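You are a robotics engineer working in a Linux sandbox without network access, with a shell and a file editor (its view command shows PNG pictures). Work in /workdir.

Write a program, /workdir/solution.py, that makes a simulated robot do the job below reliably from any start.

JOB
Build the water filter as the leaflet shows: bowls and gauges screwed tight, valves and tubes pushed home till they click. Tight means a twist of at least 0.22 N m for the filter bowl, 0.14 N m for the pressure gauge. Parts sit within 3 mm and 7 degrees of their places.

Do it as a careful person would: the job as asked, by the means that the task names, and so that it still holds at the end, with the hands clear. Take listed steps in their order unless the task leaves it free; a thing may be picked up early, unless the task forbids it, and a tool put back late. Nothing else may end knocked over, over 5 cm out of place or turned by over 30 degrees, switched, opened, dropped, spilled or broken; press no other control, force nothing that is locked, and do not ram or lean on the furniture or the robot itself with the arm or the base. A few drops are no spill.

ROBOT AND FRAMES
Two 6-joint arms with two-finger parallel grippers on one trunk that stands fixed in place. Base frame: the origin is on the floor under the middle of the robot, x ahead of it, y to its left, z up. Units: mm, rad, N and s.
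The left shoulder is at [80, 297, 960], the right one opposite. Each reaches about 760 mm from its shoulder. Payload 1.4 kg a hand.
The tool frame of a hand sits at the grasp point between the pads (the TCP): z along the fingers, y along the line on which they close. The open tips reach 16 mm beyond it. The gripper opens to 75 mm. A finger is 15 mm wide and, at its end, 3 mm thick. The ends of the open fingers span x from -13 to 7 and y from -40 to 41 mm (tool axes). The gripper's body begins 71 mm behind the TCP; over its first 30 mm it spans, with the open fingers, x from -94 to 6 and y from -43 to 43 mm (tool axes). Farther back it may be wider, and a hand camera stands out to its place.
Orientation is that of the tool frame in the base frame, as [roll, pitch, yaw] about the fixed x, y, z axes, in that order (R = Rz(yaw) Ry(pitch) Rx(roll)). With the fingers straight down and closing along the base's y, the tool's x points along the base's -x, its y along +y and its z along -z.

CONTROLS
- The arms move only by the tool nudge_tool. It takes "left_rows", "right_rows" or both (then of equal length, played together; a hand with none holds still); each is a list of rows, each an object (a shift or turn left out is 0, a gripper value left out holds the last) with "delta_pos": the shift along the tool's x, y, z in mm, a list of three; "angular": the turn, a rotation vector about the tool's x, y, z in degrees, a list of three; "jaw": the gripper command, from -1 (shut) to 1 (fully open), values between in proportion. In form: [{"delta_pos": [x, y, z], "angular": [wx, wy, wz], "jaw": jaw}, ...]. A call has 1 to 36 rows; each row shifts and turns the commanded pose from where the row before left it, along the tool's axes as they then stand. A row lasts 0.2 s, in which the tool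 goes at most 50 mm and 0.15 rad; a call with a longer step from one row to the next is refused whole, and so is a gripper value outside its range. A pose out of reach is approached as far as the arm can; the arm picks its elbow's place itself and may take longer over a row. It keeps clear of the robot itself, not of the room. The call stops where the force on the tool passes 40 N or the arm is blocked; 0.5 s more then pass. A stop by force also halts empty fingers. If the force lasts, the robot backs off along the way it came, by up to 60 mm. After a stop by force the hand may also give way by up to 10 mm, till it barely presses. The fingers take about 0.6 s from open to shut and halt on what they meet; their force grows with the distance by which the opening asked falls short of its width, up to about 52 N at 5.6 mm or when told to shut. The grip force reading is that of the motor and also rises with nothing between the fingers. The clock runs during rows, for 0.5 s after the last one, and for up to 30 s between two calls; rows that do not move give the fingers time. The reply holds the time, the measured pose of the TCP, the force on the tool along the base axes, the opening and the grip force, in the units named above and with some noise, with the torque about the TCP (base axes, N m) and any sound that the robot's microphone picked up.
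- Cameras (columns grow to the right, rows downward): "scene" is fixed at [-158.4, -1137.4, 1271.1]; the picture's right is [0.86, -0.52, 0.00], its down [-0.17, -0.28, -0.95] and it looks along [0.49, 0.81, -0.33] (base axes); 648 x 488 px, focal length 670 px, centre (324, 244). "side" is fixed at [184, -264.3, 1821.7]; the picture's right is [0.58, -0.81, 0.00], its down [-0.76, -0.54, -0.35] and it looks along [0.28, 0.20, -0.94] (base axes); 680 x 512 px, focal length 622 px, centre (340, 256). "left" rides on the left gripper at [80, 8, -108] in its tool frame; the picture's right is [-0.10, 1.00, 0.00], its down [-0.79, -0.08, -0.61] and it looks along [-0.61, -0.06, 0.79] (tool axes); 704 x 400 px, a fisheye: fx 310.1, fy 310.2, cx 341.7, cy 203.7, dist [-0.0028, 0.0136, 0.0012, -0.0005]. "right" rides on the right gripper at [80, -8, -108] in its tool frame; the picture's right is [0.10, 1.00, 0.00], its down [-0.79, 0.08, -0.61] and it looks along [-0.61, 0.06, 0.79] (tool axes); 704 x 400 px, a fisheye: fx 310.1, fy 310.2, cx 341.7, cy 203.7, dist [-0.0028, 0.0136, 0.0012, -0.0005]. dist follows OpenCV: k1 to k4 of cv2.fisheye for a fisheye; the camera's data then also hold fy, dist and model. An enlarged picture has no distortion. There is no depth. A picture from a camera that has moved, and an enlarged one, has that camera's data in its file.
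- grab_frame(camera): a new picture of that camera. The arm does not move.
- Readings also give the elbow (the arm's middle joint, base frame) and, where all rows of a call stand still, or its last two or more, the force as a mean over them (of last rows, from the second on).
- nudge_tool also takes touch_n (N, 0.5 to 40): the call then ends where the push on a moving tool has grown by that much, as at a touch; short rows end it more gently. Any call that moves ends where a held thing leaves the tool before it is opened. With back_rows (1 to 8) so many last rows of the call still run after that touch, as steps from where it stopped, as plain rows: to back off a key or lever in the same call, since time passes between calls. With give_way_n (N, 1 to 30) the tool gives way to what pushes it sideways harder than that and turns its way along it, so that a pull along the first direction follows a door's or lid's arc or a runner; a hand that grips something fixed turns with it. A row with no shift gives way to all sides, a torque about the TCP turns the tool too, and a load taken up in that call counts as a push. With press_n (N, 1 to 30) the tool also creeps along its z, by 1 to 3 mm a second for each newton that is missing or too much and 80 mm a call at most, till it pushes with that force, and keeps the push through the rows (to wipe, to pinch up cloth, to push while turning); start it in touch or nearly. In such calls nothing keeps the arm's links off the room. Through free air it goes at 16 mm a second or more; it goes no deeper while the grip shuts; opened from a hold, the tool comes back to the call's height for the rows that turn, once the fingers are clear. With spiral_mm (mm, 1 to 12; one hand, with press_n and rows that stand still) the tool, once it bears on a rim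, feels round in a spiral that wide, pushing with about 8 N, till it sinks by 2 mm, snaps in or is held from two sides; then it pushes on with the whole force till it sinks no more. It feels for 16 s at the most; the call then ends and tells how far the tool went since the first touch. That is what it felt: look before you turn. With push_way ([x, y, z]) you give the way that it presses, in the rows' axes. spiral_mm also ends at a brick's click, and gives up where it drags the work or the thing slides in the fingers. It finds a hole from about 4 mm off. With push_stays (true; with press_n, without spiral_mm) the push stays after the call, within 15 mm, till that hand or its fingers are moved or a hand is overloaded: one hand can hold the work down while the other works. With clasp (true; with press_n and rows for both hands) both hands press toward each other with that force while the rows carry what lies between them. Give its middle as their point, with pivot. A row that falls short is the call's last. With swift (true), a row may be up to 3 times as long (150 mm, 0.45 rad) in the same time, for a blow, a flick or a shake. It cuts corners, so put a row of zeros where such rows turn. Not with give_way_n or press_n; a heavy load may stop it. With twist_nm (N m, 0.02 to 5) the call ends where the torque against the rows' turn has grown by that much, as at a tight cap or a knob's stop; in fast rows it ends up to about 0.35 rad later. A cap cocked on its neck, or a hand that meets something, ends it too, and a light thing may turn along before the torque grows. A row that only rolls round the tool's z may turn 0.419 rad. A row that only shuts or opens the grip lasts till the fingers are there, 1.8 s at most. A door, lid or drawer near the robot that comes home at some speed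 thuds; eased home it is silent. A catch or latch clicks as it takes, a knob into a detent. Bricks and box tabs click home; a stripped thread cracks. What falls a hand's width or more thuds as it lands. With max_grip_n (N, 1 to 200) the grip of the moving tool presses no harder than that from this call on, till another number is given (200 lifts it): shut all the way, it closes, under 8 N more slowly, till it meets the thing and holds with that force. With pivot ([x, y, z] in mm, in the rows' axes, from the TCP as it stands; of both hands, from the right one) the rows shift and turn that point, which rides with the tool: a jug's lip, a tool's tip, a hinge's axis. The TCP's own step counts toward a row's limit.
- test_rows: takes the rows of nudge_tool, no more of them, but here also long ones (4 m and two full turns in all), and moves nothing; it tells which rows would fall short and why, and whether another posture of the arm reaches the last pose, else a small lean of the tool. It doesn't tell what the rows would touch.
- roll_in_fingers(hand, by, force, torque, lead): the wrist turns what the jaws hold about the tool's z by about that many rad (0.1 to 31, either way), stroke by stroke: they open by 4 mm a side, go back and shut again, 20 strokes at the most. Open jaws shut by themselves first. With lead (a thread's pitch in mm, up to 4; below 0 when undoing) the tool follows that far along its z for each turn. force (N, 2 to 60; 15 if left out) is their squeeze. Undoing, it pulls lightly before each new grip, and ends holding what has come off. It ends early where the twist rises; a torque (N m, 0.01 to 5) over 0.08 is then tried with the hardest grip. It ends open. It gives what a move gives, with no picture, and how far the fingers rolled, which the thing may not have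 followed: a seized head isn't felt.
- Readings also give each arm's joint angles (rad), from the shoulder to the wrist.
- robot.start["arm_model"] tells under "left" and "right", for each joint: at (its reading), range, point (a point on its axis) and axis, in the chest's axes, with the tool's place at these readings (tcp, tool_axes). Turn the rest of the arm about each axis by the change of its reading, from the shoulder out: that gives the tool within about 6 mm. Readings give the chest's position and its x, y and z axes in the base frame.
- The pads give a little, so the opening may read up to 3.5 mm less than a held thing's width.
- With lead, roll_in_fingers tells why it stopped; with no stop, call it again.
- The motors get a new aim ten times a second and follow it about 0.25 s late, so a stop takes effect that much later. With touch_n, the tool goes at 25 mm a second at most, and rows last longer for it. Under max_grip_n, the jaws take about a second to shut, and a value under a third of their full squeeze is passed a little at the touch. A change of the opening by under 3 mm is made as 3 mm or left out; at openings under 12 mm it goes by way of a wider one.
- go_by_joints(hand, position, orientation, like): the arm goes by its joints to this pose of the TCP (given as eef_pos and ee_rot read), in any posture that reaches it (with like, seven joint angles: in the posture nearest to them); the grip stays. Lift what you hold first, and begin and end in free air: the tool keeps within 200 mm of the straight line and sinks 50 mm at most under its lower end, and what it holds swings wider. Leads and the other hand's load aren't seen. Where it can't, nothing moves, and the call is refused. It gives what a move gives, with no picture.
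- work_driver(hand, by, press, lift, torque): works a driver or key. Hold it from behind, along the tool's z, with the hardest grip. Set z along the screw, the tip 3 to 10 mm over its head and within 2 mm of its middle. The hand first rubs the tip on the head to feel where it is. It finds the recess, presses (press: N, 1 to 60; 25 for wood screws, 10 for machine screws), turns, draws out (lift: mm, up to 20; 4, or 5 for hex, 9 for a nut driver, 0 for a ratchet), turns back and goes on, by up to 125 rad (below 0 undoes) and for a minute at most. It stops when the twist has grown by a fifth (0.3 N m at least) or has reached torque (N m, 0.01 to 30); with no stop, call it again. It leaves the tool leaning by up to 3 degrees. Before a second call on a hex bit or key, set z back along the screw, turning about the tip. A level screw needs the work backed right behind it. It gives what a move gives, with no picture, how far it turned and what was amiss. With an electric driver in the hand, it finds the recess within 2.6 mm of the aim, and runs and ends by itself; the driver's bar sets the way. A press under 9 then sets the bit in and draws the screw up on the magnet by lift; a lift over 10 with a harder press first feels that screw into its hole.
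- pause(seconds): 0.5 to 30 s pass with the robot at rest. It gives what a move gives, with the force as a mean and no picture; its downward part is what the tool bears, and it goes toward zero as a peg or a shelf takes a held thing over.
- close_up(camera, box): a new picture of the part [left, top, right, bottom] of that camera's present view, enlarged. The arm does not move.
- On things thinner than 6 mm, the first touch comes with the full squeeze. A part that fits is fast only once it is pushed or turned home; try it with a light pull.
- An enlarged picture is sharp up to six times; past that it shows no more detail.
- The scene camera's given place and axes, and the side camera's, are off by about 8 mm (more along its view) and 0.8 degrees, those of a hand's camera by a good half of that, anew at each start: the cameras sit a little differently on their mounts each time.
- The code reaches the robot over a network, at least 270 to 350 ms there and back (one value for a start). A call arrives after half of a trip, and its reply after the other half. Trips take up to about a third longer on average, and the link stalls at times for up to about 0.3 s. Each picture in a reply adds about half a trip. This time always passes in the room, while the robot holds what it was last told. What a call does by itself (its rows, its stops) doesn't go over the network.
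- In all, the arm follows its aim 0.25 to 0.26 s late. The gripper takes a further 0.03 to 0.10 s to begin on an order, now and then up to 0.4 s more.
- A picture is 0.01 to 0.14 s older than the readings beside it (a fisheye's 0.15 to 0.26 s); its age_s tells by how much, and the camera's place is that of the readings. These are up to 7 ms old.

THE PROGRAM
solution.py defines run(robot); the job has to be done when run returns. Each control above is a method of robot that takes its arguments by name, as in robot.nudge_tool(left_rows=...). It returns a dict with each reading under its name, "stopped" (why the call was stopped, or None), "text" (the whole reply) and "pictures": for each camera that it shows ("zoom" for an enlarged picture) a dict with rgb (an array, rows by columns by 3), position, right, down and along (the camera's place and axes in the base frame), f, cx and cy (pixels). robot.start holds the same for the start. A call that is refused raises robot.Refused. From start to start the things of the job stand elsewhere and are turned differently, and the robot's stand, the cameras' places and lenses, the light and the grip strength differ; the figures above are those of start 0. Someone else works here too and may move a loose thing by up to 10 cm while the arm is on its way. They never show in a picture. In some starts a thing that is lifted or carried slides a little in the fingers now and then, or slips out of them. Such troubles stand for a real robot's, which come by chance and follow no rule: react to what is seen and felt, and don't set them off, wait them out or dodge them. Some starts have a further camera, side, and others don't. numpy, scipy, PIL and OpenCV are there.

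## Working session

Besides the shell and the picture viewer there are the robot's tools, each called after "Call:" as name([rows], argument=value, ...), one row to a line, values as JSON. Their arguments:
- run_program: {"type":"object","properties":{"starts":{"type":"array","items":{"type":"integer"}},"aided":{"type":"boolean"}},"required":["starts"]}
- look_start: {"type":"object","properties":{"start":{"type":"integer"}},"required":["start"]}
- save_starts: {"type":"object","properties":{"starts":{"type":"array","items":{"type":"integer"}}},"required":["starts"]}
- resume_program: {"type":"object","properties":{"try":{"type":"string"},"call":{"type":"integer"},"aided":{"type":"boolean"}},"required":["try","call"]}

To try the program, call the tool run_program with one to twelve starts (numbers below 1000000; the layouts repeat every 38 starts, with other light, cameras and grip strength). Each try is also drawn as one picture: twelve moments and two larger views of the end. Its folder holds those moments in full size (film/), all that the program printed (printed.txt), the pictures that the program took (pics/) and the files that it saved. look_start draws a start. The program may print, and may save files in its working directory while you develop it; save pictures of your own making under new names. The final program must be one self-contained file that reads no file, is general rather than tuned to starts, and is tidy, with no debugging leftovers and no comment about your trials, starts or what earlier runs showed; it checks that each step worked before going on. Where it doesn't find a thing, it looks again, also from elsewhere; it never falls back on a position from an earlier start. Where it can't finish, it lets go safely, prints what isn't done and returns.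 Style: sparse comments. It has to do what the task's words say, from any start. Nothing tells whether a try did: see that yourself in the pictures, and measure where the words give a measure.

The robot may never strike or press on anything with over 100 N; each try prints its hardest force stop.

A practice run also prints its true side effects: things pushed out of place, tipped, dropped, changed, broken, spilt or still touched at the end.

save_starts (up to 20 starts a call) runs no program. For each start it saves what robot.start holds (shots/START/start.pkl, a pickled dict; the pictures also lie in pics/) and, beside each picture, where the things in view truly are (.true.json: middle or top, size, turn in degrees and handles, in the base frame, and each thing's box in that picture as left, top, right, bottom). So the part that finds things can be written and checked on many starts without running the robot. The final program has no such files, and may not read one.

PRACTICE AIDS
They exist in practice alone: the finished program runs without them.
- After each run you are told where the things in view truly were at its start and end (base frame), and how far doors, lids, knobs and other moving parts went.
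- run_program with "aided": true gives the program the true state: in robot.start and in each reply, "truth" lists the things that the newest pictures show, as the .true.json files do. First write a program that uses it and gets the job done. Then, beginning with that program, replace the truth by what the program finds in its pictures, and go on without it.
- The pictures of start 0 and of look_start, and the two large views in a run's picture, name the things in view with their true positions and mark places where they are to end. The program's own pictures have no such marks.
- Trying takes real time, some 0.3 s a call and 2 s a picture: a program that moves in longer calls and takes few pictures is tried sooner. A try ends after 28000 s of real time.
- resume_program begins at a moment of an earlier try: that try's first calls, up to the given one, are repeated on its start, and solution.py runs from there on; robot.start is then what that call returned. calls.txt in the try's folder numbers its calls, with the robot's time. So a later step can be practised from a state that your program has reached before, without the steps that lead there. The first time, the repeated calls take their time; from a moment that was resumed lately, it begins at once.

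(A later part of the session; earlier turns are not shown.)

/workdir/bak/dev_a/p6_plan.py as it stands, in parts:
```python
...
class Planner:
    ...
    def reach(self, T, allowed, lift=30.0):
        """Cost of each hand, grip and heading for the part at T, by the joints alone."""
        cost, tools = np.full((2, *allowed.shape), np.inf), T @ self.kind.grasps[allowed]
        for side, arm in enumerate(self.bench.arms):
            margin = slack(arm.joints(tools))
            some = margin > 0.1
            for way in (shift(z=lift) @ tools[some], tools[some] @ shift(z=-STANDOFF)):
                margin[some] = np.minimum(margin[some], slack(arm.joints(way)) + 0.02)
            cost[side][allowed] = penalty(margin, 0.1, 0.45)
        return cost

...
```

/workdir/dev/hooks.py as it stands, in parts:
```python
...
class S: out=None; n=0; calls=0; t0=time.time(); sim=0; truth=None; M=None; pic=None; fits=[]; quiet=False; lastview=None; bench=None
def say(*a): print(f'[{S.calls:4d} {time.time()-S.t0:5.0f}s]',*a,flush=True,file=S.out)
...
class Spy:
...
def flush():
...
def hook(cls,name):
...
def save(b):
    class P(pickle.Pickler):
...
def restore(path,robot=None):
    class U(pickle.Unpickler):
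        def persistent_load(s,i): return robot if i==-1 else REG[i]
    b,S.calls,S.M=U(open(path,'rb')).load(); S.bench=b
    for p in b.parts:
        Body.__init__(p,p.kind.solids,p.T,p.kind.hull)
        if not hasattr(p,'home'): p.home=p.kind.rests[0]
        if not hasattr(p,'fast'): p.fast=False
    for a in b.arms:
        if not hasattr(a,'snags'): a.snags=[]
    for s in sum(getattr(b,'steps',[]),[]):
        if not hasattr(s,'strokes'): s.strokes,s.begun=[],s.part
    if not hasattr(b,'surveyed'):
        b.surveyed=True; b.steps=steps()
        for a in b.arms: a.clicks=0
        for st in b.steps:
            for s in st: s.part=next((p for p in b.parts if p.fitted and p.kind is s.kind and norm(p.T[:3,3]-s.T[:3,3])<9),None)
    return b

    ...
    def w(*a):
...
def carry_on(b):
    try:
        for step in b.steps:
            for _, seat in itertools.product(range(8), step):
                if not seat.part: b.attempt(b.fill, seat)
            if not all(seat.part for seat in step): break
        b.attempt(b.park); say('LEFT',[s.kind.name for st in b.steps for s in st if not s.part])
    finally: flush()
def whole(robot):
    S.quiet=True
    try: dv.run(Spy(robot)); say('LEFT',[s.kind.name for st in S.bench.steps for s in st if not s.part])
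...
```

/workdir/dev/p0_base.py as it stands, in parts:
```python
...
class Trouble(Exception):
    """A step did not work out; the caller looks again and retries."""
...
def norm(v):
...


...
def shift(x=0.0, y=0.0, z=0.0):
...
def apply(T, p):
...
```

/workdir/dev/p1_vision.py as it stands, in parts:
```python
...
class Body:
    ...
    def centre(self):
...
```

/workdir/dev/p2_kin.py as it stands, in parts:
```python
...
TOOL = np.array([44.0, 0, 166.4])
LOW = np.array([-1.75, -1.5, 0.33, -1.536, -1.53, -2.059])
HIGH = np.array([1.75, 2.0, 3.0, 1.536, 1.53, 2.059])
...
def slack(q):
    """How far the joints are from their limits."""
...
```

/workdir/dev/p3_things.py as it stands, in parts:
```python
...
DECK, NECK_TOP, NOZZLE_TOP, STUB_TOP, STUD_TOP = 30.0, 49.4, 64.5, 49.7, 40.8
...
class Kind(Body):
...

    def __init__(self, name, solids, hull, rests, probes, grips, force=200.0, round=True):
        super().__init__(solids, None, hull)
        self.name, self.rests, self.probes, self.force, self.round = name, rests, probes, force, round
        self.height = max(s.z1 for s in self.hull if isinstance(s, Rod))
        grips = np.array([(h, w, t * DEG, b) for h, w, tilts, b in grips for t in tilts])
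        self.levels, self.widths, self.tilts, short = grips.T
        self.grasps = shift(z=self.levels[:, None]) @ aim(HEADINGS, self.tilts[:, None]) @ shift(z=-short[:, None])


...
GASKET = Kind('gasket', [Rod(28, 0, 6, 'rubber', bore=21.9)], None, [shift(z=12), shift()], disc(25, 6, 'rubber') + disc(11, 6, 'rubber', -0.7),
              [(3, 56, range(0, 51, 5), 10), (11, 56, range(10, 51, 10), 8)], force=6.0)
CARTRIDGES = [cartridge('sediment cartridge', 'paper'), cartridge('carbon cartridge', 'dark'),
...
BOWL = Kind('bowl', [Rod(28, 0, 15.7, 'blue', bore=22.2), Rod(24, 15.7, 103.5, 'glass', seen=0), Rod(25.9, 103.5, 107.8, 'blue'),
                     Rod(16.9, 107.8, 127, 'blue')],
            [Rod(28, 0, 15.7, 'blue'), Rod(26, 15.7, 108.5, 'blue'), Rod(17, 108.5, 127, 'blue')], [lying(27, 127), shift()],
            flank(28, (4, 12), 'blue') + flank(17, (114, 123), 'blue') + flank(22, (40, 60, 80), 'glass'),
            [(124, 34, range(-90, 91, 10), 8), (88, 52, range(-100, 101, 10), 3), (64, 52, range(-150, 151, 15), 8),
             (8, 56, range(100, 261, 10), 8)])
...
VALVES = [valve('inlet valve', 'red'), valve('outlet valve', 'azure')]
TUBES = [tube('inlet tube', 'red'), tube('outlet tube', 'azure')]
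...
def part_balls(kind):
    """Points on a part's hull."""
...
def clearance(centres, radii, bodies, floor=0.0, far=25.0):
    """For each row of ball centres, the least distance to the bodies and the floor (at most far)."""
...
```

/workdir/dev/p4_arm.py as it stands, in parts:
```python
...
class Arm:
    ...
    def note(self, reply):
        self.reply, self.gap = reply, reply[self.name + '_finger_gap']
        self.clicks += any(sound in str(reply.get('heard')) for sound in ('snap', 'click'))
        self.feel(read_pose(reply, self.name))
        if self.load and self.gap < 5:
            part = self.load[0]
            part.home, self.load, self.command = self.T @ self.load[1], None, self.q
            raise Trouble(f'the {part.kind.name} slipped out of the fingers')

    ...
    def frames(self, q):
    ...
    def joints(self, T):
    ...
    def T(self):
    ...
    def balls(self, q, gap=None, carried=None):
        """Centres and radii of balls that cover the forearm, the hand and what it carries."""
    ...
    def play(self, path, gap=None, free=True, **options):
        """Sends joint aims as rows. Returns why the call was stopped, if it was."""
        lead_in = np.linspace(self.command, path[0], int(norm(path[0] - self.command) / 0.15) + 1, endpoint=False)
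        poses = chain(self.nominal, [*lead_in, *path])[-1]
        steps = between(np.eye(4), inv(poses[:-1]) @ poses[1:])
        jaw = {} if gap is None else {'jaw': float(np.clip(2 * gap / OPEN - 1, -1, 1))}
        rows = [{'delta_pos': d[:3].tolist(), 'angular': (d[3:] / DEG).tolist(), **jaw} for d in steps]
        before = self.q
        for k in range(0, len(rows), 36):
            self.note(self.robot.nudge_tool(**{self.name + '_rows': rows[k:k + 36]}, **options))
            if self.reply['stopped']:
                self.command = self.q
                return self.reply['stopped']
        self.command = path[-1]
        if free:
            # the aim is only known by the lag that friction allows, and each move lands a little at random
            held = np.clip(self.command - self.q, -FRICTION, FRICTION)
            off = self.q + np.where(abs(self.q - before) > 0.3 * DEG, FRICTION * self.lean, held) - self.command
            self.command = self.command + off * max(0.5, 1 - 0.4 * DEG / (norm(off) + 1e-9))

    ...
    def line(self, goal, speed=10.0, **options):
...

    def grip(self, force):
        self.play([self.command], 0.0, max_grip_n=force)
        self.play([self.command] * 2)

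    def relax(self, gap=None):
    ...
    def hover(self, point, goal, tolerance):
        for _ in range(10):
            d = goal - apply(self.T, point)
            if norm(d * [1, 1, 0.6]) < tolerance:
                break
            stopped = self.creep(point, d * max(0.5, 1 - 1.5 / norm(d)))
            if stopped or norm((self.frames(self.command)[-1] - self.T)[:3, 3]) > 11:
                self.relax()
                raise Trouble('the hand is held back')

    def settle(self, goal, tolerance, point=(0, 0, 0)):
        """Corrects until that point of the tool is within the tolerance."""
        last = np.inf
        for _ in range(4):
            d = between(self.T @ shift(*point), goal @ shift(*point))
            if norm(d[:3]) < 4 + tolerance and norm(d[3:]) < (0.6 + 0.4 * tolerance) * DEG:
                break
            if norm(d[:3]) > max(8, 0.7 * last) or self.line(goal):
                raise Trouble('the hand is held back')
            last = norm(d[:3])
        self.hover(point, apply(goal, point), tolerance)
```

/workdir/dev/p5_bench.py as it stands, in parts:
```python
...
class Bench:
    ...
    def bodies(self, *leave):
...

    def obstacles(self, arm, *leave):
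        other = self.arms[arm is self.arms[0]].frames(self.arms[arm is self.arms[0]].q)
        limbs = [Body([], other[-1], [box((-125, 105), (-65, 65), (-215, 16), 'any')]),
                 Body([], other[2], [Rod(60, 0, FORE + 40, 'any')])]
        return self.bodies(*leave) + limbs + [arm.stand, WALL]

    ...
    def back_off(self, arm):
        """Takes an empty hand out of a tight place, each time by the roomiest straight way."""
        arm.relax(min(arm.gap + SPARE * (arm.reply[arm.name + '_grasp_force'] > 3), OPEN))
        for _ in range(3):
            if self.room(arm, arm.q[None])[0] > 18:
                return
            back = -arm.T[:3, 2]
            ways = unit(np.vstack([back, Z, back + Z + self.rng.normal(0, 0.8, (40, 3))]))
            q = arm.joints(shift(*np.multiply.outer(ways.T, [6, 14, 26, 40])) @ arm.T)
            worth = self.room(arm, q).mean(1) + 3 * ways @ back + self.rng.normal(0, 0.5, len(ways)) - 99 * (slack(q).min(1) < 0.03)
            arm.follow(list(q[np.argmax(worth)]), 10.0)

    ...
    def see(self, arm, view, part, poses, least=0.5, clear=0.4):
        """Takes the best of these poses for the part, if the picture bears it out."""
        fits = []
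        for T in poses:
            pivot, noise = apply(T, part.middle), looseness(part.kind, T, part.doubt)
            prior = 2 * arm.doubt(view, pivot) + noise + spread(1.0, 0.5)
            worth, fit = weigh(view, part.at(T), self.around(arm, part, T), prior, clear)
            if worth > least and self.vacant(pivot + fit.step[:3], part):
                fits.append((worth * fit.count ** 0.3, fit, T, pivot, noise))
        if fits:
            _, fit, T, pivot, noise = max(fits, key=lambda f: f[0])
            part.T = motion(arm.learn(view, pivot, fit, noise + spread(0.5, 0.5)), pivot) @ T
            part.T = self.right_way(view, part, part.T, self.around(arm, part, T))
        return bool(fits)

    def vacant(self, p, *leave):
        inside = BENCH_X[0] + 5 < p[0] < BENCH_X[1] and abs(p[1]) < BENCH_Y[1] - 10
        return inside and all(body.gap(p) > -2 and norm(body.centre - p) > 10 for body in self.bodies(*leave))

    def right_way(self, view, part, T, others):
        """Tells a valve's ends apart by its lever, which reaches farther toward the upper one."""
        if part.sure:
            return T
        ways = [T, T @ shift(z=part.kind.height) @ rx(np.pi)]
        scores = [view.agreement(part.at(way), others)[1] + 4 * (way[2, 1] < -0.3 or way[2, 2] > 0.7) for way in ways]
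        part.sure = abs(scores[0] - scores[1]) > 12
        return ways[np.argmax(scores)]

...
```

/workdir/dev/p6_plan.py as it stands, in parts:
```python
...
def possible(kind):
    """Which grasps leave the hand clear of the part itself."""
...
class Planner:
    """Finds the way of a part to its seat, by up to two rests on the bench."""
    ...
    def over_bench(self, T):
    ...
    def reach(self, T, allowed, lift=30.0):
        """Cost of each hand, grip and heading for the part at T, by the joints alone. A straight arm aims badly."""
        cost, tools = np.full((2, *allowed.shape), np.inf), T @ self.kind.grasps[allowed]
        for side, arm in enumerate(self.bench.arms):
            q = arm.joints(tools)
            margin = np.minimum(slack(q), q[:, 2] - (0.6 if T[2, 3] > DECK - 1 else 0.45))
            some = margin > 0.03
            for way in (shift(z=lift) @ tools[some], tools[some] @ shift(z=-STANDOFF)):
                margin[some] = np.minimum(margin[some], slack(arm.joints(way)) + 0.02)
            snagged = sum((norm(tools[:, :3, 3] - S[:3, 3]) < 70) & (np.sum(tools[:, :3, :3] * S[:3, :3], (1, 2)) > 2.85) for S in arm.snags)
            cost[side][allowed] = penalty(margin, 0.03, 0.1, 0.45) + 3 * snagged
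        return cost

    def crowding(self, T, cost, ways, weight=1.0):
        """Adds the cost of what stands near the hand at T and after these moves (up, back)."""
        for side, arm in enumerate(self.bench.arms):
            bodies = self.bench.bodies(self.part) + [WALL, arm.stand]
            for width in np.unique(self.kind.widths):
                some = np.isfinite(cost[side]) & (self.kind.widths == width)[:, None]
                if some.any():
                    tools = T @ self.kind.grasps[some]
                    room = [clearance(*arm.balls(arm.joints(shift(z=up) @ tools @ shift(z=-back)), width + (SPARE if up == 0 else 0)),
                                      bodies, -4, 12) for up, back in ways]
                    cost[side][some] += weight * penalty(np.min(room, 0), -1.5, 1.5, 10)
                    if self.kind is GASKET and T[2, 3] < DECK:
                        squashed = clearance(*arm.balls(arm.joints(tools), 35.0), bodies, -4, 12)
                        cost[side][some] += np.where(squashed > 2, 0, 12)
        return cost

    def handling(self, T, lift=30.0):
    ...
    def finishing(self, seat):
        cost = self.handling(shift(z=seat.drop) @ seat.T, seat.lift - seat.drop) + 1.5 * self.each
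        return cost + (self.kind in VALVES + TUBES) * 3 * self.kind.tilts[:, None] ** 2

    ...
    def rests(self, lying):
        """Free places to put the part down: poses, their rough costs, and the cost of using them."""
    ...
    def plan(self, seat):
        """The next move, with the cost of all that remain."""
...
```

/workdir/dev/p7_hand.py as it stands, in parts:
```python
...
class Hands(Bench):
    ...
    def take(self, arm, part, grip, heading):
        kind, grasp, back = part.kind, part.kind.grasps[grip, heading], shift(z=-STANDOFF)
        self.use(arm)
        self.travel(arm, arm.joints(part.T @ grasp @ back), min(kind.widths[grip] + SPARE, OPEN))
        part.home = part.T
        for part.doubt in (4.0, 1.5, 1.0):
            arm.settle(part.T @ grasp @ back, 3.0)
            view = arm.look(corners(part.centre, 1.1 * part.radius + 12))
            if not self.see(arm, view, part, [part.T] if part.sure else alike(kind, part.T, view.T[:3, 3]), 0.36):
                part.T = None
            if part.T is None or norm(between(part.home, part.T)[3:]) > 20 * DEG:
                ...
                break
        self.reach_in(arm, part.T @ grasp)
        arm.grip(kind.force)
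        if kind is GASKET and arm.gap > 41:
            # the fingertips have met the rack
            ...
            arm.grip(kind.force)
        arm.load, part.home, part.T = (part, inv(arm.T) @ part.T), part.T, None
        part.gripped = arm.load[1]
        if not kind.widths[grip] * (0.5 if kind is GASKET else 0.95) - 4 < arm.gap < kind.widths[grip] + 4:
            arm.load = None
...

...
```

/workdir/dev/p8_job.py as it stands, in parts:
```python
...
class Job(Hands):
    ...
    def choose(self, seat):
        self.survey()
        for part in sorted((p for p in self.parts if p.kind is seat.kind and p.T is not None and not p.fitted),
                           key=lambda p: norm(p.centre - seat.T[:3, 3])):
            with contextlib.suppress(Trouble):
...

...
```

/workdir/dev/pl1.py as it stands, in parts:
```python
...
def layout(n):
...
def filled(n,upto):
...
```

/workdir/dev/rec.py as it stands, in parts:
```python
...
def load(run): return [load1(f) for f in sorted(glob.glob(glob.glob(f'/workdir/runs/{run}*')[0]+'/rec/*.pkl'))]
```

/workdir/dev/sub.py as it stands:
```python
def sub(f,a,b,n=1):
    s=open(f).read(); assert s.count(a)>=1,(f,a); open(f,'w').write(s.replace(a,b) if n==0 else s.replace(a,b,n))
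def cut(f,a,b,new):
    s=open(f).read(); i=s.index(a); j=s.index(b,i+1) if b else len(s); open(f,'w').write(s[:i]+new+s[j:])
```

```bash
cd /workdir/dev; export OMP_NUM_THREADS=1; python3 - <<'E'
from sub import *
sub('p2_kin.py',"-1.5, 0.33, -1.536","-1.5, 0.56, -1.536")
sub('p2_kin.py',"LOW = np.array(","# the elbow stays bent: a nearly straight arm aims badly\nLOW = np.array(")
sub('p6_plan.py',"""            margin = np.minimum(slack(q), q[:, 2] - (0.6 if T[2, 3] > DECK - 1 else 0.45))
""","""            margin = slack(q)
""")
sub('p6_plan.py',"""            q = arm.joints(tools)
            margin = slack(q)
""","""            margin = slack(arm.joints(tools))
""")
sub('p6_plan.py'," by the joints alone. A straight arm aims badly."," by the joints alone.")
cut('p6_plan.py',"                    if self.kind is GASKET and T[2, 3] < DECK:","        return cost\n","")
sub('p6_plan.py',"        return cost + (self.kind in VALVES + TUBES) * 3 * self.kind.tilts[:, None] ** 2",
"""        tilts = self.kind.tilts[:, None]
        # a push should be straight, and a ring seen edge-on is hard to place
        return cost + (self.kind in VALVES + TUBES) * 3 * tilts ** 2 + (self.kind is GASKET) * 40 * np.maximum(tilts - 0.45, 0)""")
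sub('p5_bench.py',"""            if worth > least and self.vacant(pivot + fit.step[:3], part):""",
"""            if worth > least and all(norm(p.centre - pivot - fit.step[:3]) > 10 for p in self.placed(part.kind) if p is not part):""")
cut('p5_bench.py',"    def vacant(self, p, *leave):","    def right_way","""    def vacant(self, p):
        inside = BENCH_X[0] + 5 < p[0] < BENCH_X[1] and abs(p[1]) < BENCH_Y[1] - 10
        return inside and all(body.gap(p) > -2 for body in self.bodies())

""")
sub('p5_bench.py',"""    def obstacles(self, arm, *leave):""","""    def placed(self, kind):
        return [p for p in self.parts if p.kind is kind and p.T is not None]

    def obstacles(self, arm, *leave):""")
sub('p8_job.py',"""sorted((p for p in self.parts if p.kind is seat.kind and p.T is not None and not p.fitted),
                           key=lambda p: norm(p.centre - seat.T[:3, 3])):""","""sorted((p for p in self.placed(seat.kind) if not p.fitted), key=lambda p: norm(p.centre - seat.T[:3, 3])):""")
# light grip
sub('p3_things.py',"grips, force=200.0, round=True):","grips, force=200.0, shut=0.0, round=True):")
sub('p3_things.py',"self.name, self.rests, self.probes, self.force, self.round = name, rests, probes, force, round","self.name, self.rests, self.probes, self.force, self.shut, self.round = name, rests, probes, force, shut, round")
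sub('p3_things.py',"force=6.0)","force=6.0, shut=45.0)")
sub('p4_arm.py',"""    def grip(self, force):
        self.play([self.command], 0.0, max_grip_n=force)""","""    def grip(self, force, gap=0.0):
        self.play([self.command], gap, max_grip_n=force)""")
sub('p4_arm.py',"""        if self.load and self.gap < 5:""","""        self.squeeze, self.borne = reply[self.name + '_grasp_force'], reply[self.name + '_contact_force'][2]
        if self.load and (self.gap < 5 or 'left the tool' in str(reply.get('stopped')) and self.squeeze < 3):""")
sub('p5_bench.py',"arm.reply[arm.name + '_grasp_force'] > 3","arm.squeeze > 3")
cut('p7_hand.py',"        arm.grip(kind.force)\n","        arm.load, part.home","        arm.grip(kind.force, kind.shut)\n")
sub('p7_hand.py',"kind.widths[grip] * (0.5 if kind is GASKET else 0.95) - 4 < arm.gap","(kind.shut or 0.95 * kind.widths[grip]) - 4 < arm.gap")
sub('p4_arm.py',"""            if stopped or norm((self.frames(self.command)[-1] - self.T)[:3, 3]) > 11:
                self.relax()
                raise Trouble('the hand is held back')
""","""            self.ease(stopped or norm((self.frames(self.command)[-1] - self.T)[:3, 3]) > 11)

    def ease(self, held_back):
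        \"\"\"Gives up a move that should have been free and has met something.\"\"\"
        if held_back or self.borne > 14:
            self.relax()
            raise Trouble('the hand is held back')
""")
sub('p4_arm.py',"""            if norm(d[:3]) > max(8, 0.7 * last) or self.line(goal):
                raise Trouble('the hand is held back')
""","""            self.ease(norm(d[:3]) > max(10, 0.7 * last) or self.line(goal))
""")
sub('p4_arm.py',"""        lead_in = np.linspace(""","""        path = np.maximum(path, LOW - 0.08)
        lead_in = np.linspace(""")
open('hooks.py','a').write('''
@hook(Job,'choose')
def _(old,b,seat):
    try: r=old(b,seat); S.none=0; return r
    except Trouble:
        S.none=getattr(S,'none',0)+1
        if S.none>=2: say('ABORT'); save(b); raise Abort()
        raise
class Abort(Exception): pass
''')
sub('hooks.py',"""    finally: flush()

@hook(Hands,'take')""","""    except Abort: pass
    finally: flush()

@hook(Hands,'take')""")
sub('hooks.py',"""s.part])
    finally: flush()
def whole""","""s.part])
    except Abort: pass
    finally: flush()
def whole""")
sub('hooks.py',"        if not hasattr(a,'snags'): a.snags=[]","        if not hasattr(a,'snags'): a.snags=[]\n        if not hasattr(a,'borne'): a.borne=a.squeeze=0")
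E
time python3 pl6.py 8.5 gasket | cut -c1-170
```

```text
L0 gasket       [-150.   88.] yaw 0 | c5 l h3 t25 270>330  0.6s
L0 gasket       [-150.    0.] yaw 0 | c8 r h3 t30 90>30  0.7s
L0 gasket       [-150.  -88.] yaw 0 | c4 r h3 t25 90>15  0.5s
L0 bowl         [ 195. -317.] yaw 51 | c22 r h8 t240 150>150 [  89. -435.]L | c12 r h64 t120 330>30 [ 121. -316.]L | c5 r h124 t90 345>345  W r t60 x105 1.6s
L0 outlet valve [ -86. -453.] yaw 45 | c11 r h8 t110 120>120 [-210. -401.]L | c6 r h42 t55 120>120 [ -20. -280.] | c3 r h42 t25 45>45  3.5s
L1 gasket       [-150.   88.] yaw 0 | c4 l h3 t20 255>345  0.4s
L1 gasket       [-150.    0.] yaw 0 | c4 l h3 t25 270>330  0.5s
L1 gasket       [-150.  -88.] yaw 0 | c8 l h3 t30 270>330  0.7s
L1 inlet valve  [-193.  402.] yaw -149 | c11 l h42 t-90 315>315 [ -6. 341.]L | c6 l h42 t-40 300>300 [-60. 320.] | c3 l h42 t25 315>315  4.2s
L1 outlet valve [ -72. -128.] yaw -92 | c10 r h42 t55 135>135 [ -60. -280.] | c3 r h42 t25 45>45  2.1s
L2 gasket       [-150.   88.] yaw 0 | c4 l h3 t0 270>240  0.8s
L2 gasket       [-150.    0.] yaw 0 | c4 l h3 t20 255>330  0.8s
L2 gasket       [-150.  -88.] yaw 0 | c4 r h3 t20 75>45  0.7s
L3 gasket       [-150.   88.] yaw 0 | c4 l h3 t20 285>0  0.6s
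L3 gasket       [-150.    0.] yaw 0 | c4 r h3 t25 90>0  0.7s
L3 gasket       [-150.  -88.] yaw 0 | c4 r h3 t15 75>30  0.8s
L3 bowl         [-190. -326.] yaw -166 | c9 r h64 t-90 180>210 [ 153. -325.]L | c3 r h124 t60 0>0  W r t50 x105 1.6s
L4 gasket       [-150.   88.] yaw 0 | c4 r h3 t20 75>30  0.7s
L4 gasket       [-150.    0.] yaw 0 | c4 r h3 t0 90>120  0.7s
L4 gasket       [-150.  -88.] yaw 0 | c3 r h3 t0 90>105  0.5s
L4 bowl         [ 191. -320.] yaw -85 FAIL 0.6s
L4 inlet valve  [-163.  188.] yaw 156 | c11 l h42 t-90 315>315 [  6. 320.]L | c6 l h42 t-40 300>300 [-60. 270.] | c3 l h42 t25 315>315  6.6s
L4 outlet valve [ -81. -197.] yaw -68 | c10 r h8 t130 120>120 [-108.  296.]L | c6 l h42 t55 120>120 [-140.  220.] | c3 r h42 t25 330>330  3.6s
L5 gasket       [-150.   88.] yaw 0 | c4 l h3 t25 285>345  0.5s
L5 gasket       [-150.    0.] yaw 0 | c7 l h3 t25 285>330  0.6s
L5 gasket       [-150.  -88.] yaw 0 | c6 r h3 t25 90>30  0.6s
L5 outlet valve [  84. -430.] yaw -60 | c11 r h8 t130 120>120 [-210. -401.]L | c6 r h42 t60 120>120 [ -60. -280.] | c3 r h42 t25 45>45  4.3s
L6 gasket       [-150.   88.] yaw 0 | c8 r h3 t30 60>30  0.7s
L6 gasket       [-150.    0.] yaw 0 | c4 r h3 t25 90>0  0.5s
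L6 gasket       [-150.  -88.] yaw 0 | c4 r h3 t20 75>15  0.4s
L7 gasket       [-150.   88.] yaw 0 | c7 r h3 t25 90>30  0.5s
L7 gasket       [-150.    0.] yaw 0 | c4 r h3 t25 90>0  0.5s
L7 gasket       [-150.  -88.] yaw 0 | c4 r h3 t20 75>15  0.5s
L8 gasket       [-150.   88.] yaw 0 | c7 r h3 t25 90>30  0.6s
L8 gasket       [-150.    0.] yaw 0 | c5 r h3 t25 75>0  0.5s
L8 gasket       [-150.  -88.] yaw 0 | c4 r h3 t20 75>15  0.4s
L8 outlet valve [-185. -367.] yaw -3 | c11 r h8 t110 120>120 [-210. -301.]L | c6 r h42 t60 120>120 [ -20. -280.] | c3 r h42 t25 45>45  3.5s
L9 gasket       [-150.   88.] yaw 0 | c5 l h3 t25 300>345  0.5s
L9 gasket       [-150.    0.] yaw 0 | c7 l h3 t25 270>330  0.7s
L9 gasket       [-150.  -88.] yaw 0 | c6 r h3 t25 90>30  0.6s
L9 bowl         [ -16. -252.] yaw -24 | c16 l h8 t140 345>0 [ 57. 420.]L | c12 l h64 t135 0>330 [121. 356.]L | c6 l h124 t80 330>0  W l t50 x105 1.6s
L9 bowl         [ 123. -317.] yaw 64 | c11 r h64 t105 330>30 [ 121. -316.]L | c4 r h124 t80 345>0  W l t60 x105 1.0s
L9 outlet valve [-85. -77.] yaw 97 | c14 l h42 t-45 300>300 [-220.   70.] | c3 r h42 t20 330>330  5.0s
L10 gasket       [-150.   88.] yaw 0 | c5 l h3 t25 285>330  0.5s
L10 gasket       [-150.    0.] yaw 0 | c8 r h3 t30 90>30  0.6s
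L10 gasket       [-150.  -88.] yaw 0 | c4 r h3 t25 90>15  0.5s
L10 outlet valve [-180. -291.] yaw 172 | c12 r h42 t-90 315>315 [ -96. -459.]L | c6 r h42 t55 120>120 [ -20. -280.] | c3 r h42 t25 45>45  6.2s
L11 gasket       [-150.   88.] yaw 0 | c5 l h3 t20 75>345  0.5s
L11 gasket       [-150.    0.] yaw 0 | c6 l h3 t25 300>330  0.6s
L11 gasket       [-150.  -88.] yaw 0 | c9 l h3 t30 255>345  0.7s
L11 outlet valve [ -19. -267.] yaw -76 | c13 r h42 t-55 300>300 [-180. -430.] | c3 r h42 t25 45>45  13.8s
moves 19.583333333333332
real	1m40.383s
user	2m49.790s
sys	0m2.910s
```

```bash
cd /workdir/dev; export OMP_NUM_THREADS=1; cat > c3.py <<'E'
from pl1 import *
import hooks; hooks.S.out=open('/dev/null','w')
for n,at in ((4,(191,-320)),(0,(195,-317))):
    b=layout(n); p=min((p for p in b.parts if p.kind is BOWL),key=lambda p:norm(p.centre[:2]-at)); P=Planner(b,p); arm=b.arms[1]
    ok=P.over_bench(p.T); tools=p.T@BOWL.grasps; q=arm.joints(tools)
    ql=arm.joints(shift(z=30)@tools)
    s=np.where(ok,np.minimum(slack(q),slack(ql)+.02),-9)
    for k in np.argsort(-s.ravel())[:8]:
        g,h=np.unravel_index(k,s.shape); print(n,BOWL.levels[g],round(BOWL.tilts[g]/DEG),h*15,'slack %.2f'%s[g,h],q[g,h],'lifted elbow %.2f'%ql[g,h,2],'z',tools[g,h,:3,2])
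E
python3 c3.py; python3 - <<'E'
import glob,json,numpy as np,re
for n in range(12):
    seen={}
    for f in glob.glob(f'/workdir/shots/{n}/pics/*.true.json'):
        j=json.load(open(f)); j=j if isinstance(j,list) else j.get('things',j)
        for t in j: seen[t['name'],tuple(t['centre'])]=t
    print(n,[(t['name'][:9],round(np.hypot(t['centre'][0]-60,abs(t['centre'][1])-300))) for t in seen.values() if np.hypot(t['centre'][0]-60,abs(t['centre'][1])-300)>590 and 'leaf' not in t['name']])
E
```

```text
4 8.0 260 210 slack 0.25 [-0.03  1.27  0.81  0.53 -0.12  1.67] lifted elbow 0.79 z [ 0.51 -0.13 -0.85]
4 64.0 135 30 slack 0.21 [-0.09  1.31  0.77  0.4  -0.69 -1.37] lifted elbow 0.76 z [ 0.41 -0.67 -0.61]
4 8.0 250 210 slack 0.18 [ 0.02  1.33  0.74  0.53 -0.32  1.63] lifted elbow 0.73 z [ 0.5  -0.3  -0.81]
4 64.0 120 30 slack 0.17 [-0.17  1.29  0.74  0.48 -0.38 -1.33] lifted elbow 0.71 z [ 0.47 -0.46 -0.75]
4 64.0 -105 210 slack 0.12 [-0.1   1.34  0.68  0.56 -0.17  1.73] lifted elbow 0.66 z [ 0.5  -0.22 -0.84]
4 8.0 100 30 slack 0.09 [-0.18  1.31  0.67  0.61 -0.04 -1.34] lifted elbow 0.63 z [ 0.51 -0.13 -0.85]
4 8.0 240 210 slack -0.01 [ 0.07  1.45  0.55  0.6  -0.51  1.59] lifted elbow 0.56 z [ 0.47 -0.46 -0.75]
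4 64.0 -90 210 slack -0.01 [-0.18  1.36  0.58  0.69  0.13  1.8 ] lifted elbow 0.53 z [ 0.5   0.04 -0.87]
0 8.0 240 150 slack 0.09 [-0.24  1.29  0.92  0.25  0.27 -1.96] lifted elbow 0.92 z [ 0.65  0.12 -0.75]
0 8.0 250 150 slack 0.07 [-0.19  1.28  0.85  0.39  0.08 -1.99] lifted elbow 0.85 z [ 0.58 -0.03 -0.81]
0 8.0 260 150 slack 0.03 [-0.14  1.33  0.68  0.59 -0.1  -2.03] lifted elbow 0.65 z [ 0.49 -0.17 -0.85]
0 64.0 135 330 slack -0.02 [-0.09  1.45  0.54  0.32  0.4   1.02] lifted elbow 0.53 z [ 0.72  0.33 -0.61]
0 64.0 -120 150 slack -0.06 [-0.15  1.49  0.5   0.46  0.21 -2.03] lifted elbow 0.51 z [ 0.65  0.12 -0.75]
0 8.0 240 180 slack -0.32 [-0.28  1.56  0.24  1.12  0.48 -2.02] lifted elbow 0.24 z [ 0.31  0.39 -0.87]
0 8.0 240 165 slack -0.32 [-0.26  1.57  0.24  0.87  0.37 -2.01] lifted elbow 0.24 z [ 0.49  0.25 -0.84]
0 8.0 260 195 slack -0.32 [-0.24  1.51  0.24  1.55  0.27 -2.01] lifted elbow 0.24 z [-0.09  0.3  -0.95]
0 [('filter bo', 702)]
1 [('filter bo', 639)]
2 [('sediment ', 598)]
3 []
4 [('filter bo', 660)]
5 [('outlet va', 594)]
6 [('sediment ', 645), ('filter bo', 640)]
7 [('filter bo', 691), ('pressure ', 606)]
8 [('sediment ', 705), ('filter bo', 592)]
9 [('polishing', 620), ('filter bo', 628), ('inlet val', 651)]
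10 [('filter bo', 615), ('pressure ', 676)]
11 [('filter bo', 646)]
```

```bash
cd /workdir/dev; export OMP_NUM_THREADS=1; cat >> c3.py <<'E'
    if n==4:
        r=P.reach(p.T,ok); h=P.handling(p.T)
        for g,k in zip(*np.nonzero(np.isfinite(r[1]))):
            qq=q[g,k]; print(BOWL.levels[g],round(BOWL.tilts[g]/DEG),k*15,r[1,g,k].round(1),h[1,g,k].round(1),[(round(float(clearance(*arm.balls(qq[None],BOWL.widths[g]+SPARE),[o],-1e3)[0]),1)) for o in (b.leaflet,WALL)],clearance(*arm.balls(qq[None],BOWL.widths[g]+SPARE),[],-4))
E
python3 c3.py | sed -n '9,20p'; cat pl2.py pl4.py | head -50
```

```text
64.0 -105 210 2.7 inf [-11.1, 25.0] [6.47]
64.0 120 30 2.0 inf [-39.8, 25.0] [4.28]
64.0 135 30 1.4 inf [-66.2, 25.0] [4.22]
8.0 100 30 4.1 inf [-3.5, 25.0] [4.25]
8.0 250 210 1.8 inf [-68.9, 25.0] [5.18]
8.0 260 210 1.0 inf [-58.5, 25.0] [5.45]
0 8.0 240 150 slack 0.09 [-0.24  1.29  0.92  0.25  0.27 -1.96] lifted elbow 0.92 z [ 0.65  0.12 -0.75]
0 8.0 250 150 slack 0.07 [-0.19  1.28  0.85  0.39  0.08 -1.99] lifted elbow 0.85 z [ 0.58 -0.03 -0.81]
0 8.0 260 150 slack 0.03 [-0.14  1.33  0.68  0.59 -0.1  -2.03] lifted elbow 0.65 z [ 0.49 -0.17 -0.85]
0 64.0 135 330 slack -0.02 [-0.09  1.45  0.54  0.32  0.4   1.02] lifted elbow 0.53 z [ 0.72  0.33 -0.61]
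0 64.0 -120 150 slack -0.06 [-0.15  1.49  0.5   0.46  0.21 -2.03] lifted elbow 0.51 z [ 0.65  0.12 -0.75]
0 8.0 240 180 slack -0.32 [-0.28  1.56  0.24  1.12  0.48 -2.02] lifted elbow 0.24 z [ 0.31  0.39 -0.87]
from pl1 import *
def table(kind,c,title):
    print(title)
    for s in (0,1):
        for g in range(len(kind.tilts)):
            if np.isfinite(c[s,g]).any(): print('  ','lr'[s],f'h{kind.levels[g]:.0f} t{kind.tilts[g]/DEG:4.0f}',' '.join(f'{h*15}:{c[s,g,h]:.0f}' for h in range(24) if np.isfinite(c[s,g,h])))
if __name__=='__main__':
    b=layout(0); ss=seats()
    p=[p for p in b.parts if p.kind is GASKET][0]; P=Planner(b,p)
    print(possible(GASKET).sum(1),P.over_bench(p.T).sum(1))
    table(GASKET,P.handling(p.T),'gasket start'); table(GASKET,P.finishing(ss[0]),'gasket end')
    p=[p for p in b.parts if p.kind is VALVES[0]][0]; P=Planner(b,p)
    print(possible(p.kind).sum(1))
    table(p.kind,P.handling(p.T),'valve start'); table(p.kind,P.finishing(ss[11]),'valve end')
    p=max([p for p in b.parts if p.kind is BOWL],key=lambda p:p.centre[0]); P=Planner(b,p)
    table(p.kind,P.reach(p.T,P.over_bench(p.T)),'bowl reach'); table(p.kind,P.handling(p.T),'bowl start')
from pl1 import *
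for n in map(int,sys.argv[1:]):
    b=layout(n); print('layout',n,b.M)
    ss=seats()
    for seat in ss[:11]:
        p=next(p for p in b.parts if p.kind is seat.kind and not p.fitted); p.T=seat.T; p.fitted=True
        if seat.twist:
            t=time.time(); cost,steps=Planner(b,p).turnable(shift(z=4)@seat.T); steps=steps*(cost<3); out=[]
            for side in (0,1):
                o=np.argsort(-steps[side].max(1),kind='stable')[:4]
                out+=[f'{"LR"[side]} h{p.kind.levels[g]:.0f} t{p.kind.tilts[g]/DEG:.0f} {steps[side,g].argmax()*15}:{steps[side,g].max()}' for g in o if steps[side,g].max()]
            print(' ',seat.kind.name,seat.T[1,3],out,f'{time.time()-t:.1f}')
```

```bash
cd /workdir/dev; export OMP_NUM_THREADS=1; cat > c3.py <<'E'
from pl1 import *
import hooks; hooks.S.out=open('/dev/null','w')
b=layout(4); p=min((p for p in b.parts if p.kind is BOWL),key=lambda p:norm(p.centre[:2]-(191,-320))); P=Planner(b,p); arm=b.arms[1]
ok=P.over_bench(p.T); tools=p.T@BOWL.grasps; q=arm.joints(tools)
for g in np.flatnonzero((BOWL.levels==124)&(abs(BOWL.tilts)>1.1)):
    for h in (2,3,4,14,15,16):
        if tools[g,h,2,2]<0: print(round(BOWL.tilts[g]/DEG),h*15,possible(BOWL)[g,h],ok[g,h],q[g,h],tools[g,h,:3,2])
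E
python3 c3.py
```

```text
-90 210 False False [-0.28  1.53  0.24  0.88  0.18  1.89] [ 0.5   0.04 -0.87]
-90 225 False False [-0.3   1.23  1.    0.16  0.27  1.85] [ 0.7   0.06 -0.71]
-90 240 False False [-0.32  1.21  1.3  -0.37  0.35  1.78] [ 0.86  0.08 -0.5 ]
-80 210 False False [-0.33  1.52  0.24  0.97  0.37  1.95] [ 0.48  0.22 -0.85]
-80 225 False False [-0.36  1.29  0.85  0.33  0.47  1.92] [ 0.68  0.23 -0.7 ]
-80 240 False False [-0.38  1.23  1.21 -0.25  0.57  1.84] [ 0.83  0.25 -0.49]
-70 210 False False [-0.38  1.51  0.24  1.07  0.54  2.04] [ 0.44  0.38 -0.81]
-70 225 False False [-0.4   1.47  0.46  0.64  0.66  2.01] [ 0.63  0.4  -0.66]
-70 240 False False [-0.43  1.3   1.04 -0.05  0.77  1.92] [ 0.78  0.41 -0.47]
70 30 True True [-0.48  1.56  0.24  1.08  0.57 -0.99] [ 0.44  0.38 -0.81]
70 45 True True [-0.5   1.61  0.24  0.79  0.71 -1.02] [ 0.63  0.4  -0.66]
70 60 True False [-0.53  1.69  0.24  0.42  0.84 -1.12] [ 0.78  0.41 -0.47]
80 30 True True [-0.45  1.54  0.24  0.99  0.41 -1.07] [ 0.48  0.22 -0.85]
80 45 True True [-0.48  1.6   0.24  0.68  0.55 -1.11] [ 0.68  0.23 -0.7 ]
80 60 True True [-0.5   1.61  0.41  0.22  0.67 -1.21] [ 0.83  0.25 -0.49]
90 30 True True [-0.41  1.53  0.24  0.9   0.24 -1.13] [ 0.5   0.04 -0.87]
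90 45 True True [-0.44  1.6   0.24  0.59  0.36 -1.18] [ 0.7   0.06 -0.71]
90 60 True False [-0.47  1.38  0.91 -0.12  0.47 -1.27] [ 0.86  0.08 -0.5 ]
```

```bash
cd /workdir/dev; export OMP_NUM_THREADS=1; cat > pl7.py <<'E'
from pl1 import *
import hooks,multiprocessing; hooks.S.out=open('/dev/null','w')
def one(i):
    rng=np.random.default_rng(i); n=rng.integers(12); b,ss=filled(n,6)
    bowls=[p for p in b.parts if p.kind is BOWL]; p=max(bowls,key=lambda p:p.centre[0])
    while True:
        c=np.array([rng.uniform(100,200),rng.uniform(-480,-280)]); w=c+b.M[:2]
        T=shift(*c)@rz(rng.uniform(0,6.3))@BOWL.rests[0]
        if 620<np.hypot(w[0]-60,w[1]+300)<705 and clearance(apply(T,part_balls(BOWL)[:,:3])[None],0,b.bodies(p),-99)[0]>20: break
    out=[]
    for spin in SP:
        p.T=T@rz(spin*DEG)
        try: m=Planner(b,p).plan(ss[6]); out.append(m.cost)
        except Trouble: out.append(99)
    return out
SP=(0,7.5)
if __name__=='__main__':
    r=np.array(multiprocessing.Pool(2).map(one,range(int(sys.argv[1]))))
    for name,c in (('0',r[:,0]),('both',r.min(1))): print(name,'fail',(c==99).mean(),'>20',(c>20).mean(),'>12',(c>12).mean(),'median',np.median(c))
E
time python3 pl7.py 80; python3 - <<'E'
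from sub import *
sub('p3_things.py',"(64, 52, range(-150, 151, 15), 8)","(64, 52, range(-150, 151, 15), 11)")
E
python3 pl7.py 80
```

```text
0 fail 0.1625 >20 0.1625 >12 0.2125 median 6.49492903745009
both fail 0.15 >20 0.15 >12 0.1875 median 6.196387283225877
0 fail 0.1625 >20 0.1625 >12 0.1875 median 6.49492903745009
both fail 0.1375 >20 0.1375 >12 0.15 median 6.152548154386842
real	0m56.215s
user	1m32.302s
sys	0m1.356s
```

```bash
cd /workdir/dev; export OMP_NUM_THREADS=1; cat > pl8.py <<'E'
from pl1 import *
import hooks,multiprocessing; hooks.S.out=open('/dev/null','w')
def case(i):
    rng=np.random.default_rng(i); n=rng.integers(12); b,ss=filled(n,6)
    bowls=[p for p in b.parts if p.kind is BOWL]; p=max(bowls,key=lambda p:p.centre[0])
    while True:
        c=np.array([rng.uniform(100,200),rng.uniform(-480,-280)]); w=c+b.M[:2]; yaw=rng.uniform(0,6.3)
        T=shift(*c)@rz(yaw)@BOWL.rests[0]
        if 620<np.hypot(w[0]-60,w[1]+300)<705 and clearance(apply(T,part_balls(BOWL)[:,:3])[None],0,b.bodies(p),-99)[0]>20: break
    p.T=T; return b,ss,p,c,w,yaw
def one(i):
    b,ss,p,c,w,yaw=case(i); T=p.T; out=[]
    for low in (0.56,0.45,0.3):
        LOW[2]=low; best=99; st=99
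        for spin in (0,7.5):
            p.T=T@rz(spin*DEG); st=min(st,Planner(b,p).handling(p.T).min())
            try: best=min(best,Planner(b,p).plan(ss[6]).cost)
            except Trouble: pass
        out.append((round(float(st)),round(float(best))))
        if best<20: break
    LOW[2]=0.56
    if len(out)>1: print(i,c.round(),'r',round(np.hypot(w[0]-60,w[1]+300)),'rel yaw',round((yaw-np.arctan2(w[1]+300,w[0]-60))/DEG)%360,out,flush=True)
if __name__=='__main__':
    multiprocessing.Pool(2).map(one,range(int(sys.argv[1])))
E
python3 pl8.py 120; python3 - <<'E'
import glob,json,numpy as np,re
for n in range(12):
    seen={}
    for f in glob.glob(f'/workdir/shots/{n}/pics/*.true.json'):
        j=json.load(open(f)); j=j if isinstance(j,list) else j.get('things',j)
        for t in j: seen[t['name'],tuple(t['centre'])]=t
    print(n,[(t['centre'][:2],round(np.hypot(t['centre'][0]-60,abs(t['centre'][1])-300)),round(t['yaw']-np.degrees(np.arctan2(t['centre'][1]+300,t['centre'][0]-60)))%360) for t in seen.values() if np.hypot(t['centre'][0]-60,abs(t['centre'][1])-300)>570 and 'filter' in t['name']])
E
```

```text
15 [ 182. -411.] r 687 rel yaw 18 [(3, 99), (2, 99), (1, 99)]
1 [ 131. -395.] r 639 rel yaw 304 [(0, 99), (0, 99), (0, 99)]
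4 [ 151. -285.] r 664 rel yaw 38 [(99, 99), (5, 99), (2, 99)]
7 [ 190. -325.] r 697 rel yaw 76 [(99, 99), (99, 99), (99, 99)]
12 [ 135. -434.] r 687 rel yaw 263 [(99, 99), (99, 99), (99, 99)]
13 [ 186. -318.] r 691 rel yaw 97 [(99, 99), (99, 99), (9, 18)]
45 [ 153. -327.] r 660 rel yaw 288 [(2, 99), (1, 99), (0, 99)]
40 [ 169. -292.] r 683 rel yaw 31 [(99, 99), (99, 99), (99, 99)]
53 [ 172. -414.] r 681 rel yaw 343 [(99, 99), (8, 21), (4, 17)]
44 [ 126. -399.] r 666 rel yaw 9 [(99, 99), (99, 99), (99, 99)]
63 [ 151. -464.] r 668 rel yaw 293 [(1, 99), (1, 99), (1, 99)]
92 [ 140. -320.] r 645 rel yaw 357 [(0, 99), (0, 99), (0, 99)]
89 [ 177. -334.] r 684 rel yaw 11 [(99, 99), (99, 99), (99, 99)]
96 [ 173. -370.] r 679 rel yaw 180 [(99, 99), (99, 99), (13, 19)]
97 [ 143. -376.] r 648 rel yaw 352 [(14, 28), (5, 18)]
99 [ 157. -378.] r 662 rel yaw 350 [(99, 99), (99, 99), (99, 99)]
111 [ 177. -458.] r 693 rel yaw 298 [(3, 99), (2, 99), (1, 99)]
119 [ 173. -316.] r 678 rel yaw 50 [(0, 99), (0, 99), (0, 99)]
0 [([761.0, -331.0], 702, 54)]
1 [([691.0, -197.0], 639, 135)]
2 [([632.0, -299.0], 572, 278)]
3 []
4 [([706.0, -436.0], 660, 287)]
5 []
6 [([692.0, -404.0], 640, 276)]
7 [([733.0, -458.0], 691, 6)]
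8 [([647.0, -377.0], 592, 357)]
9 [([688.0, -281.0], 628, 62)]
10 [([675.0, -309.0], 615, 147)]
11 [([702.0, -225.0], 646, 184)]
```

```bash
cd /workdir/dev; export OMP_NUM_THREADS=1; cat > c4.py <<'E'
from pl8 import *
from pl2 import table
for i in map(int,sys.argv[1:]):
    b,ss,p,c,w,yaw=case(i); P=Planner(b,p); print(i,b.M,[(q.kind.name[:6],q.centre[:2].round().tolist()) for q in b.parts if not q.fitted])
    h=P.handling(p.T); print(' start',[('lr'[s],int(BOWL.levels[g]),round(BOWL.tilts[g]/DEG),round(h[s,g].min())) for s in (0,1) for g in range(len(BOWL.levels)) if np.isfinite(h[s,g]).any()])
    h=P.finishing(ss[6]); print(' end',[('lr'[s],int(BOWL.levels[g]),round(BOWL.tilts[g]/DEG),round(h[s,g].min())) for s in (0,1) for g in range(len(BOWL.levels)) if np.isfinite(h[s,g]).any()])
    print(' lying spots',sorted({tuple(apply(T,BOWL.middle)[:2].round()) for T,_,_ in P.rests(True)}))
E
python3 c4.py 15 1 45 92 | sed 's/np.float64//g; s/[(),]//g' | cut -c1-600
```

```text
15 [565.  85. 740.] ['bowl' [19.0 -437.0] 'bowl' [-228.0 -388.0] 'bowl' [181.0 -411.0] 'gauge' [-136.0 352.0] 'inlet ' [-35.0 291.0] 'inlet ' [-73.0 -365.0] 'gauge' [-95.0 271.0] 'outlet' [-19.0 -267.0] 'outlet' [-17.0 -365.0]]
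 start ['r' 8 130 3]
 end ['l' 124 -60 5 'l' 124 -50 4 'l' 124 -40 4 'l' 124 40 2 'l' 124 50 2 'l' 124 60 2 'l' 124 70 2 'l' 124 80 2 'l' 124 90 3 'l' 88 -60 5 'l' 88 -50 4 'l' 88 -40 4 'l' 88 -30 4 'l' 88 30 2 'l' 88 40 2 'l' 88 50 2 'l' 88 60 2 'l' 88 70 2 'l' 88 80 2 'l' 88 90 7 'l' 64 -60 5 'l' 64 -45 4 'l' 64 -30 4 'l' 64 30 2 'l' 64 45 2 'l' 64 60 2 'l' 64 75 2 'r' 124 70 2 'r' 124 80 2 'r' 124 90 3 'r' 88 70 3 'r' 88 80 2 'r' 88 90 3 'r' 64 60 12 'r' 64 75 2]
 lying spots [120.0 319.0 120.0 320.0 120.0 321.0 120.0 419.0 120.0 420.0 120.0 421.0 121.0 319.0 121.0 321.0 121.0 419.0 121.0 421.0 122.0 320.0 122.0 420.0]
1 [565.  35. 740.] ['bowl' [-171.0 -390.0] 'bowl' [131.0 -395.0] 'bowl' [-78.0 -426.0] 'gauge' [-13.0 452.0] 'inlet ' [-105.0 354.0] 'inlet ' [-73.0 -365.0] 'gauge' [69.0 300.0] 'outlet' [84.0 -430.0] 'outlet' [-17.0 -365.0]]
 start ['r' 64 -120 5 'r' 64 105 5 'r' 64 120 0 'r' 64 135 1 'r' 8 100 1 'r' 8 120 1 'r' 8 130 0 'r' 8 140 1 'r' 8 240 3 'r' 8 250 3 'r' 8 260 6]
 end ['l' 124 -60 3 'l' 124 -50 11 'l' 124 -40 10 'l' 124 40 2 'l' 124 50 2 'l' 124 60 2 'l' 124 70 2 'l' 124 80 2 'l' 124 90 3 'l' 88 -70 9 'l' 88 -60 9 'l' 88 -40 11 'l' 88 -30 10 'l' 88 30 8 'l' 88 40 2 'l' 88 50 2 'l' 88 60 2 'l' 88 70 2 'l' 88 80 2 'l' 88 90 5 'l' 64 -60 5 'l' 64 -45 11 'l' 64 -30 10 'l' 64 30 2 'l' 64 45 2 'l' 64 60 2 'l' 64 75 2 'r' 124 60 3 'r' 124 70 2 'r' 124 80 2 'r' 124 90 3 'r' 88 60 2 'r' 88 70 2 'r' 88 80 2 'r' 88 90 3 'r' 64 60 2 'r' 64 75 2]
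 lying spots [120.0 419.0 120.0 420.0 120.0 421.0 121.0 419.0 121.0 421.0 122.0 420.0]
45 [565.  85. 740.] ['bowl' [19.0 -437.0] 'bowl' [-228.0 -388.0] 'bowl' [152.0 -326.0] 'gauge' [-136.0 352.0] 'inlet ' [-35.0 291.0] 'inlet ' [-73.0 -365.0] 'gauge' [-95.0 271.0] 'outlet' [-19.0 -267.0] 'outlet' [-17.0 -365.0]]
 start ['r' 64 120 2 'r' 8 100 5 'r' 8 260 2]
 end ['l' 124 -60 5 'l' 124 -50 4 'l' 124 -40 4 'l' 124 40 2 'l' 124 50 2 'l' 124 60 2 'l' 124 70 2 'l' 124 80 2 'l' 124 90 3 'l' 88 -60 5 'l' 88 -50 4 'l' 88 -40 4 'l' 88 -30 4 'l' 88 30 2 'l' 88 40 2 'l' 88 50 2 'l' 88 60 2 'l' 88 70 2 'l' 88 80 2 'l' 88 90 7 'l' 64 -60 5 'l' 64 -45 4 'l' 64 -30 4 'l' 64 30 2 'l' 64 45 2 'l' 64 60 2 'l' 64 75 2 'r' 124 70 2 'r' 124 80 2 'r' 124 90 3 'r' 88 70 3 'r' 88 80 2 'r' 88 90 3 'r' 64 60 12 'r' 64 75 2]
 lying spots [120.0 319.0 120.0 320.0 120.0 321.0 120.0 419.0 120.0 420.0 120.0 421.0 121.0 319.0 121.0 321.0 121.0 419.0 121.0 421.0 122.0 320.0 122.0 420.0]
92 [565.  35. 740.] ['bowl' [-171.0 -390.0] 'bowl' [139.0 -320.0] 'bowl' [-78.0 -426.0] 'gauge' [-13.0 452.0] 'inlet ' [-105.0 354.0] 'inlet ' [-73.0 -365.0] 'gauge' [69.0 300.0] 'outlet' [84.0 -430.0] 'outlet' [-17.0 -365.0]]
 start ['r' 64 135 0 'r' 8 120 0 'r' 8 130 0 'r' 8 140 1]
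 end ['l' 124 -60 3 'l' 124 -50 11 'l' 124 -40 10 'l' 124 40 2 'l' 124 50 2 'l' 124 60 2 'l' 124 70 2 'l' 124 80 2 'l' 124 90 3 'l' 88 -70 9 'l' 88 -60 9 'l' 88 -40 11 'l' 88 -30 10 'l' 88 30 8 'l' 88 40 2 'l' 88 50 2 'l' 88 60 2 'l' 88 70 2 'l' 88 80 2 'l' 88 90 5 'l' 64 -60 5 'l' 64 -45 11 'l' 64 -30 10 'l' 64 30 2 'l' 64 45 2 'l' 64 60 2 'l' 64 75 2 'r' 124 60 3 'r' 124 70 2 'r' 124 80 2 'r' 124 90 3 'r' 88 60 2 'r' 88 70 2 'r' 88 80 2 'r' 88 90 3 'r' 64 60 2 'r' 64 75 2]
 lying spots [120.0 419.0 120.0 420.0 120.0 421.0 121.0 419.0 121.0 421.0 122.0 420.0]
```

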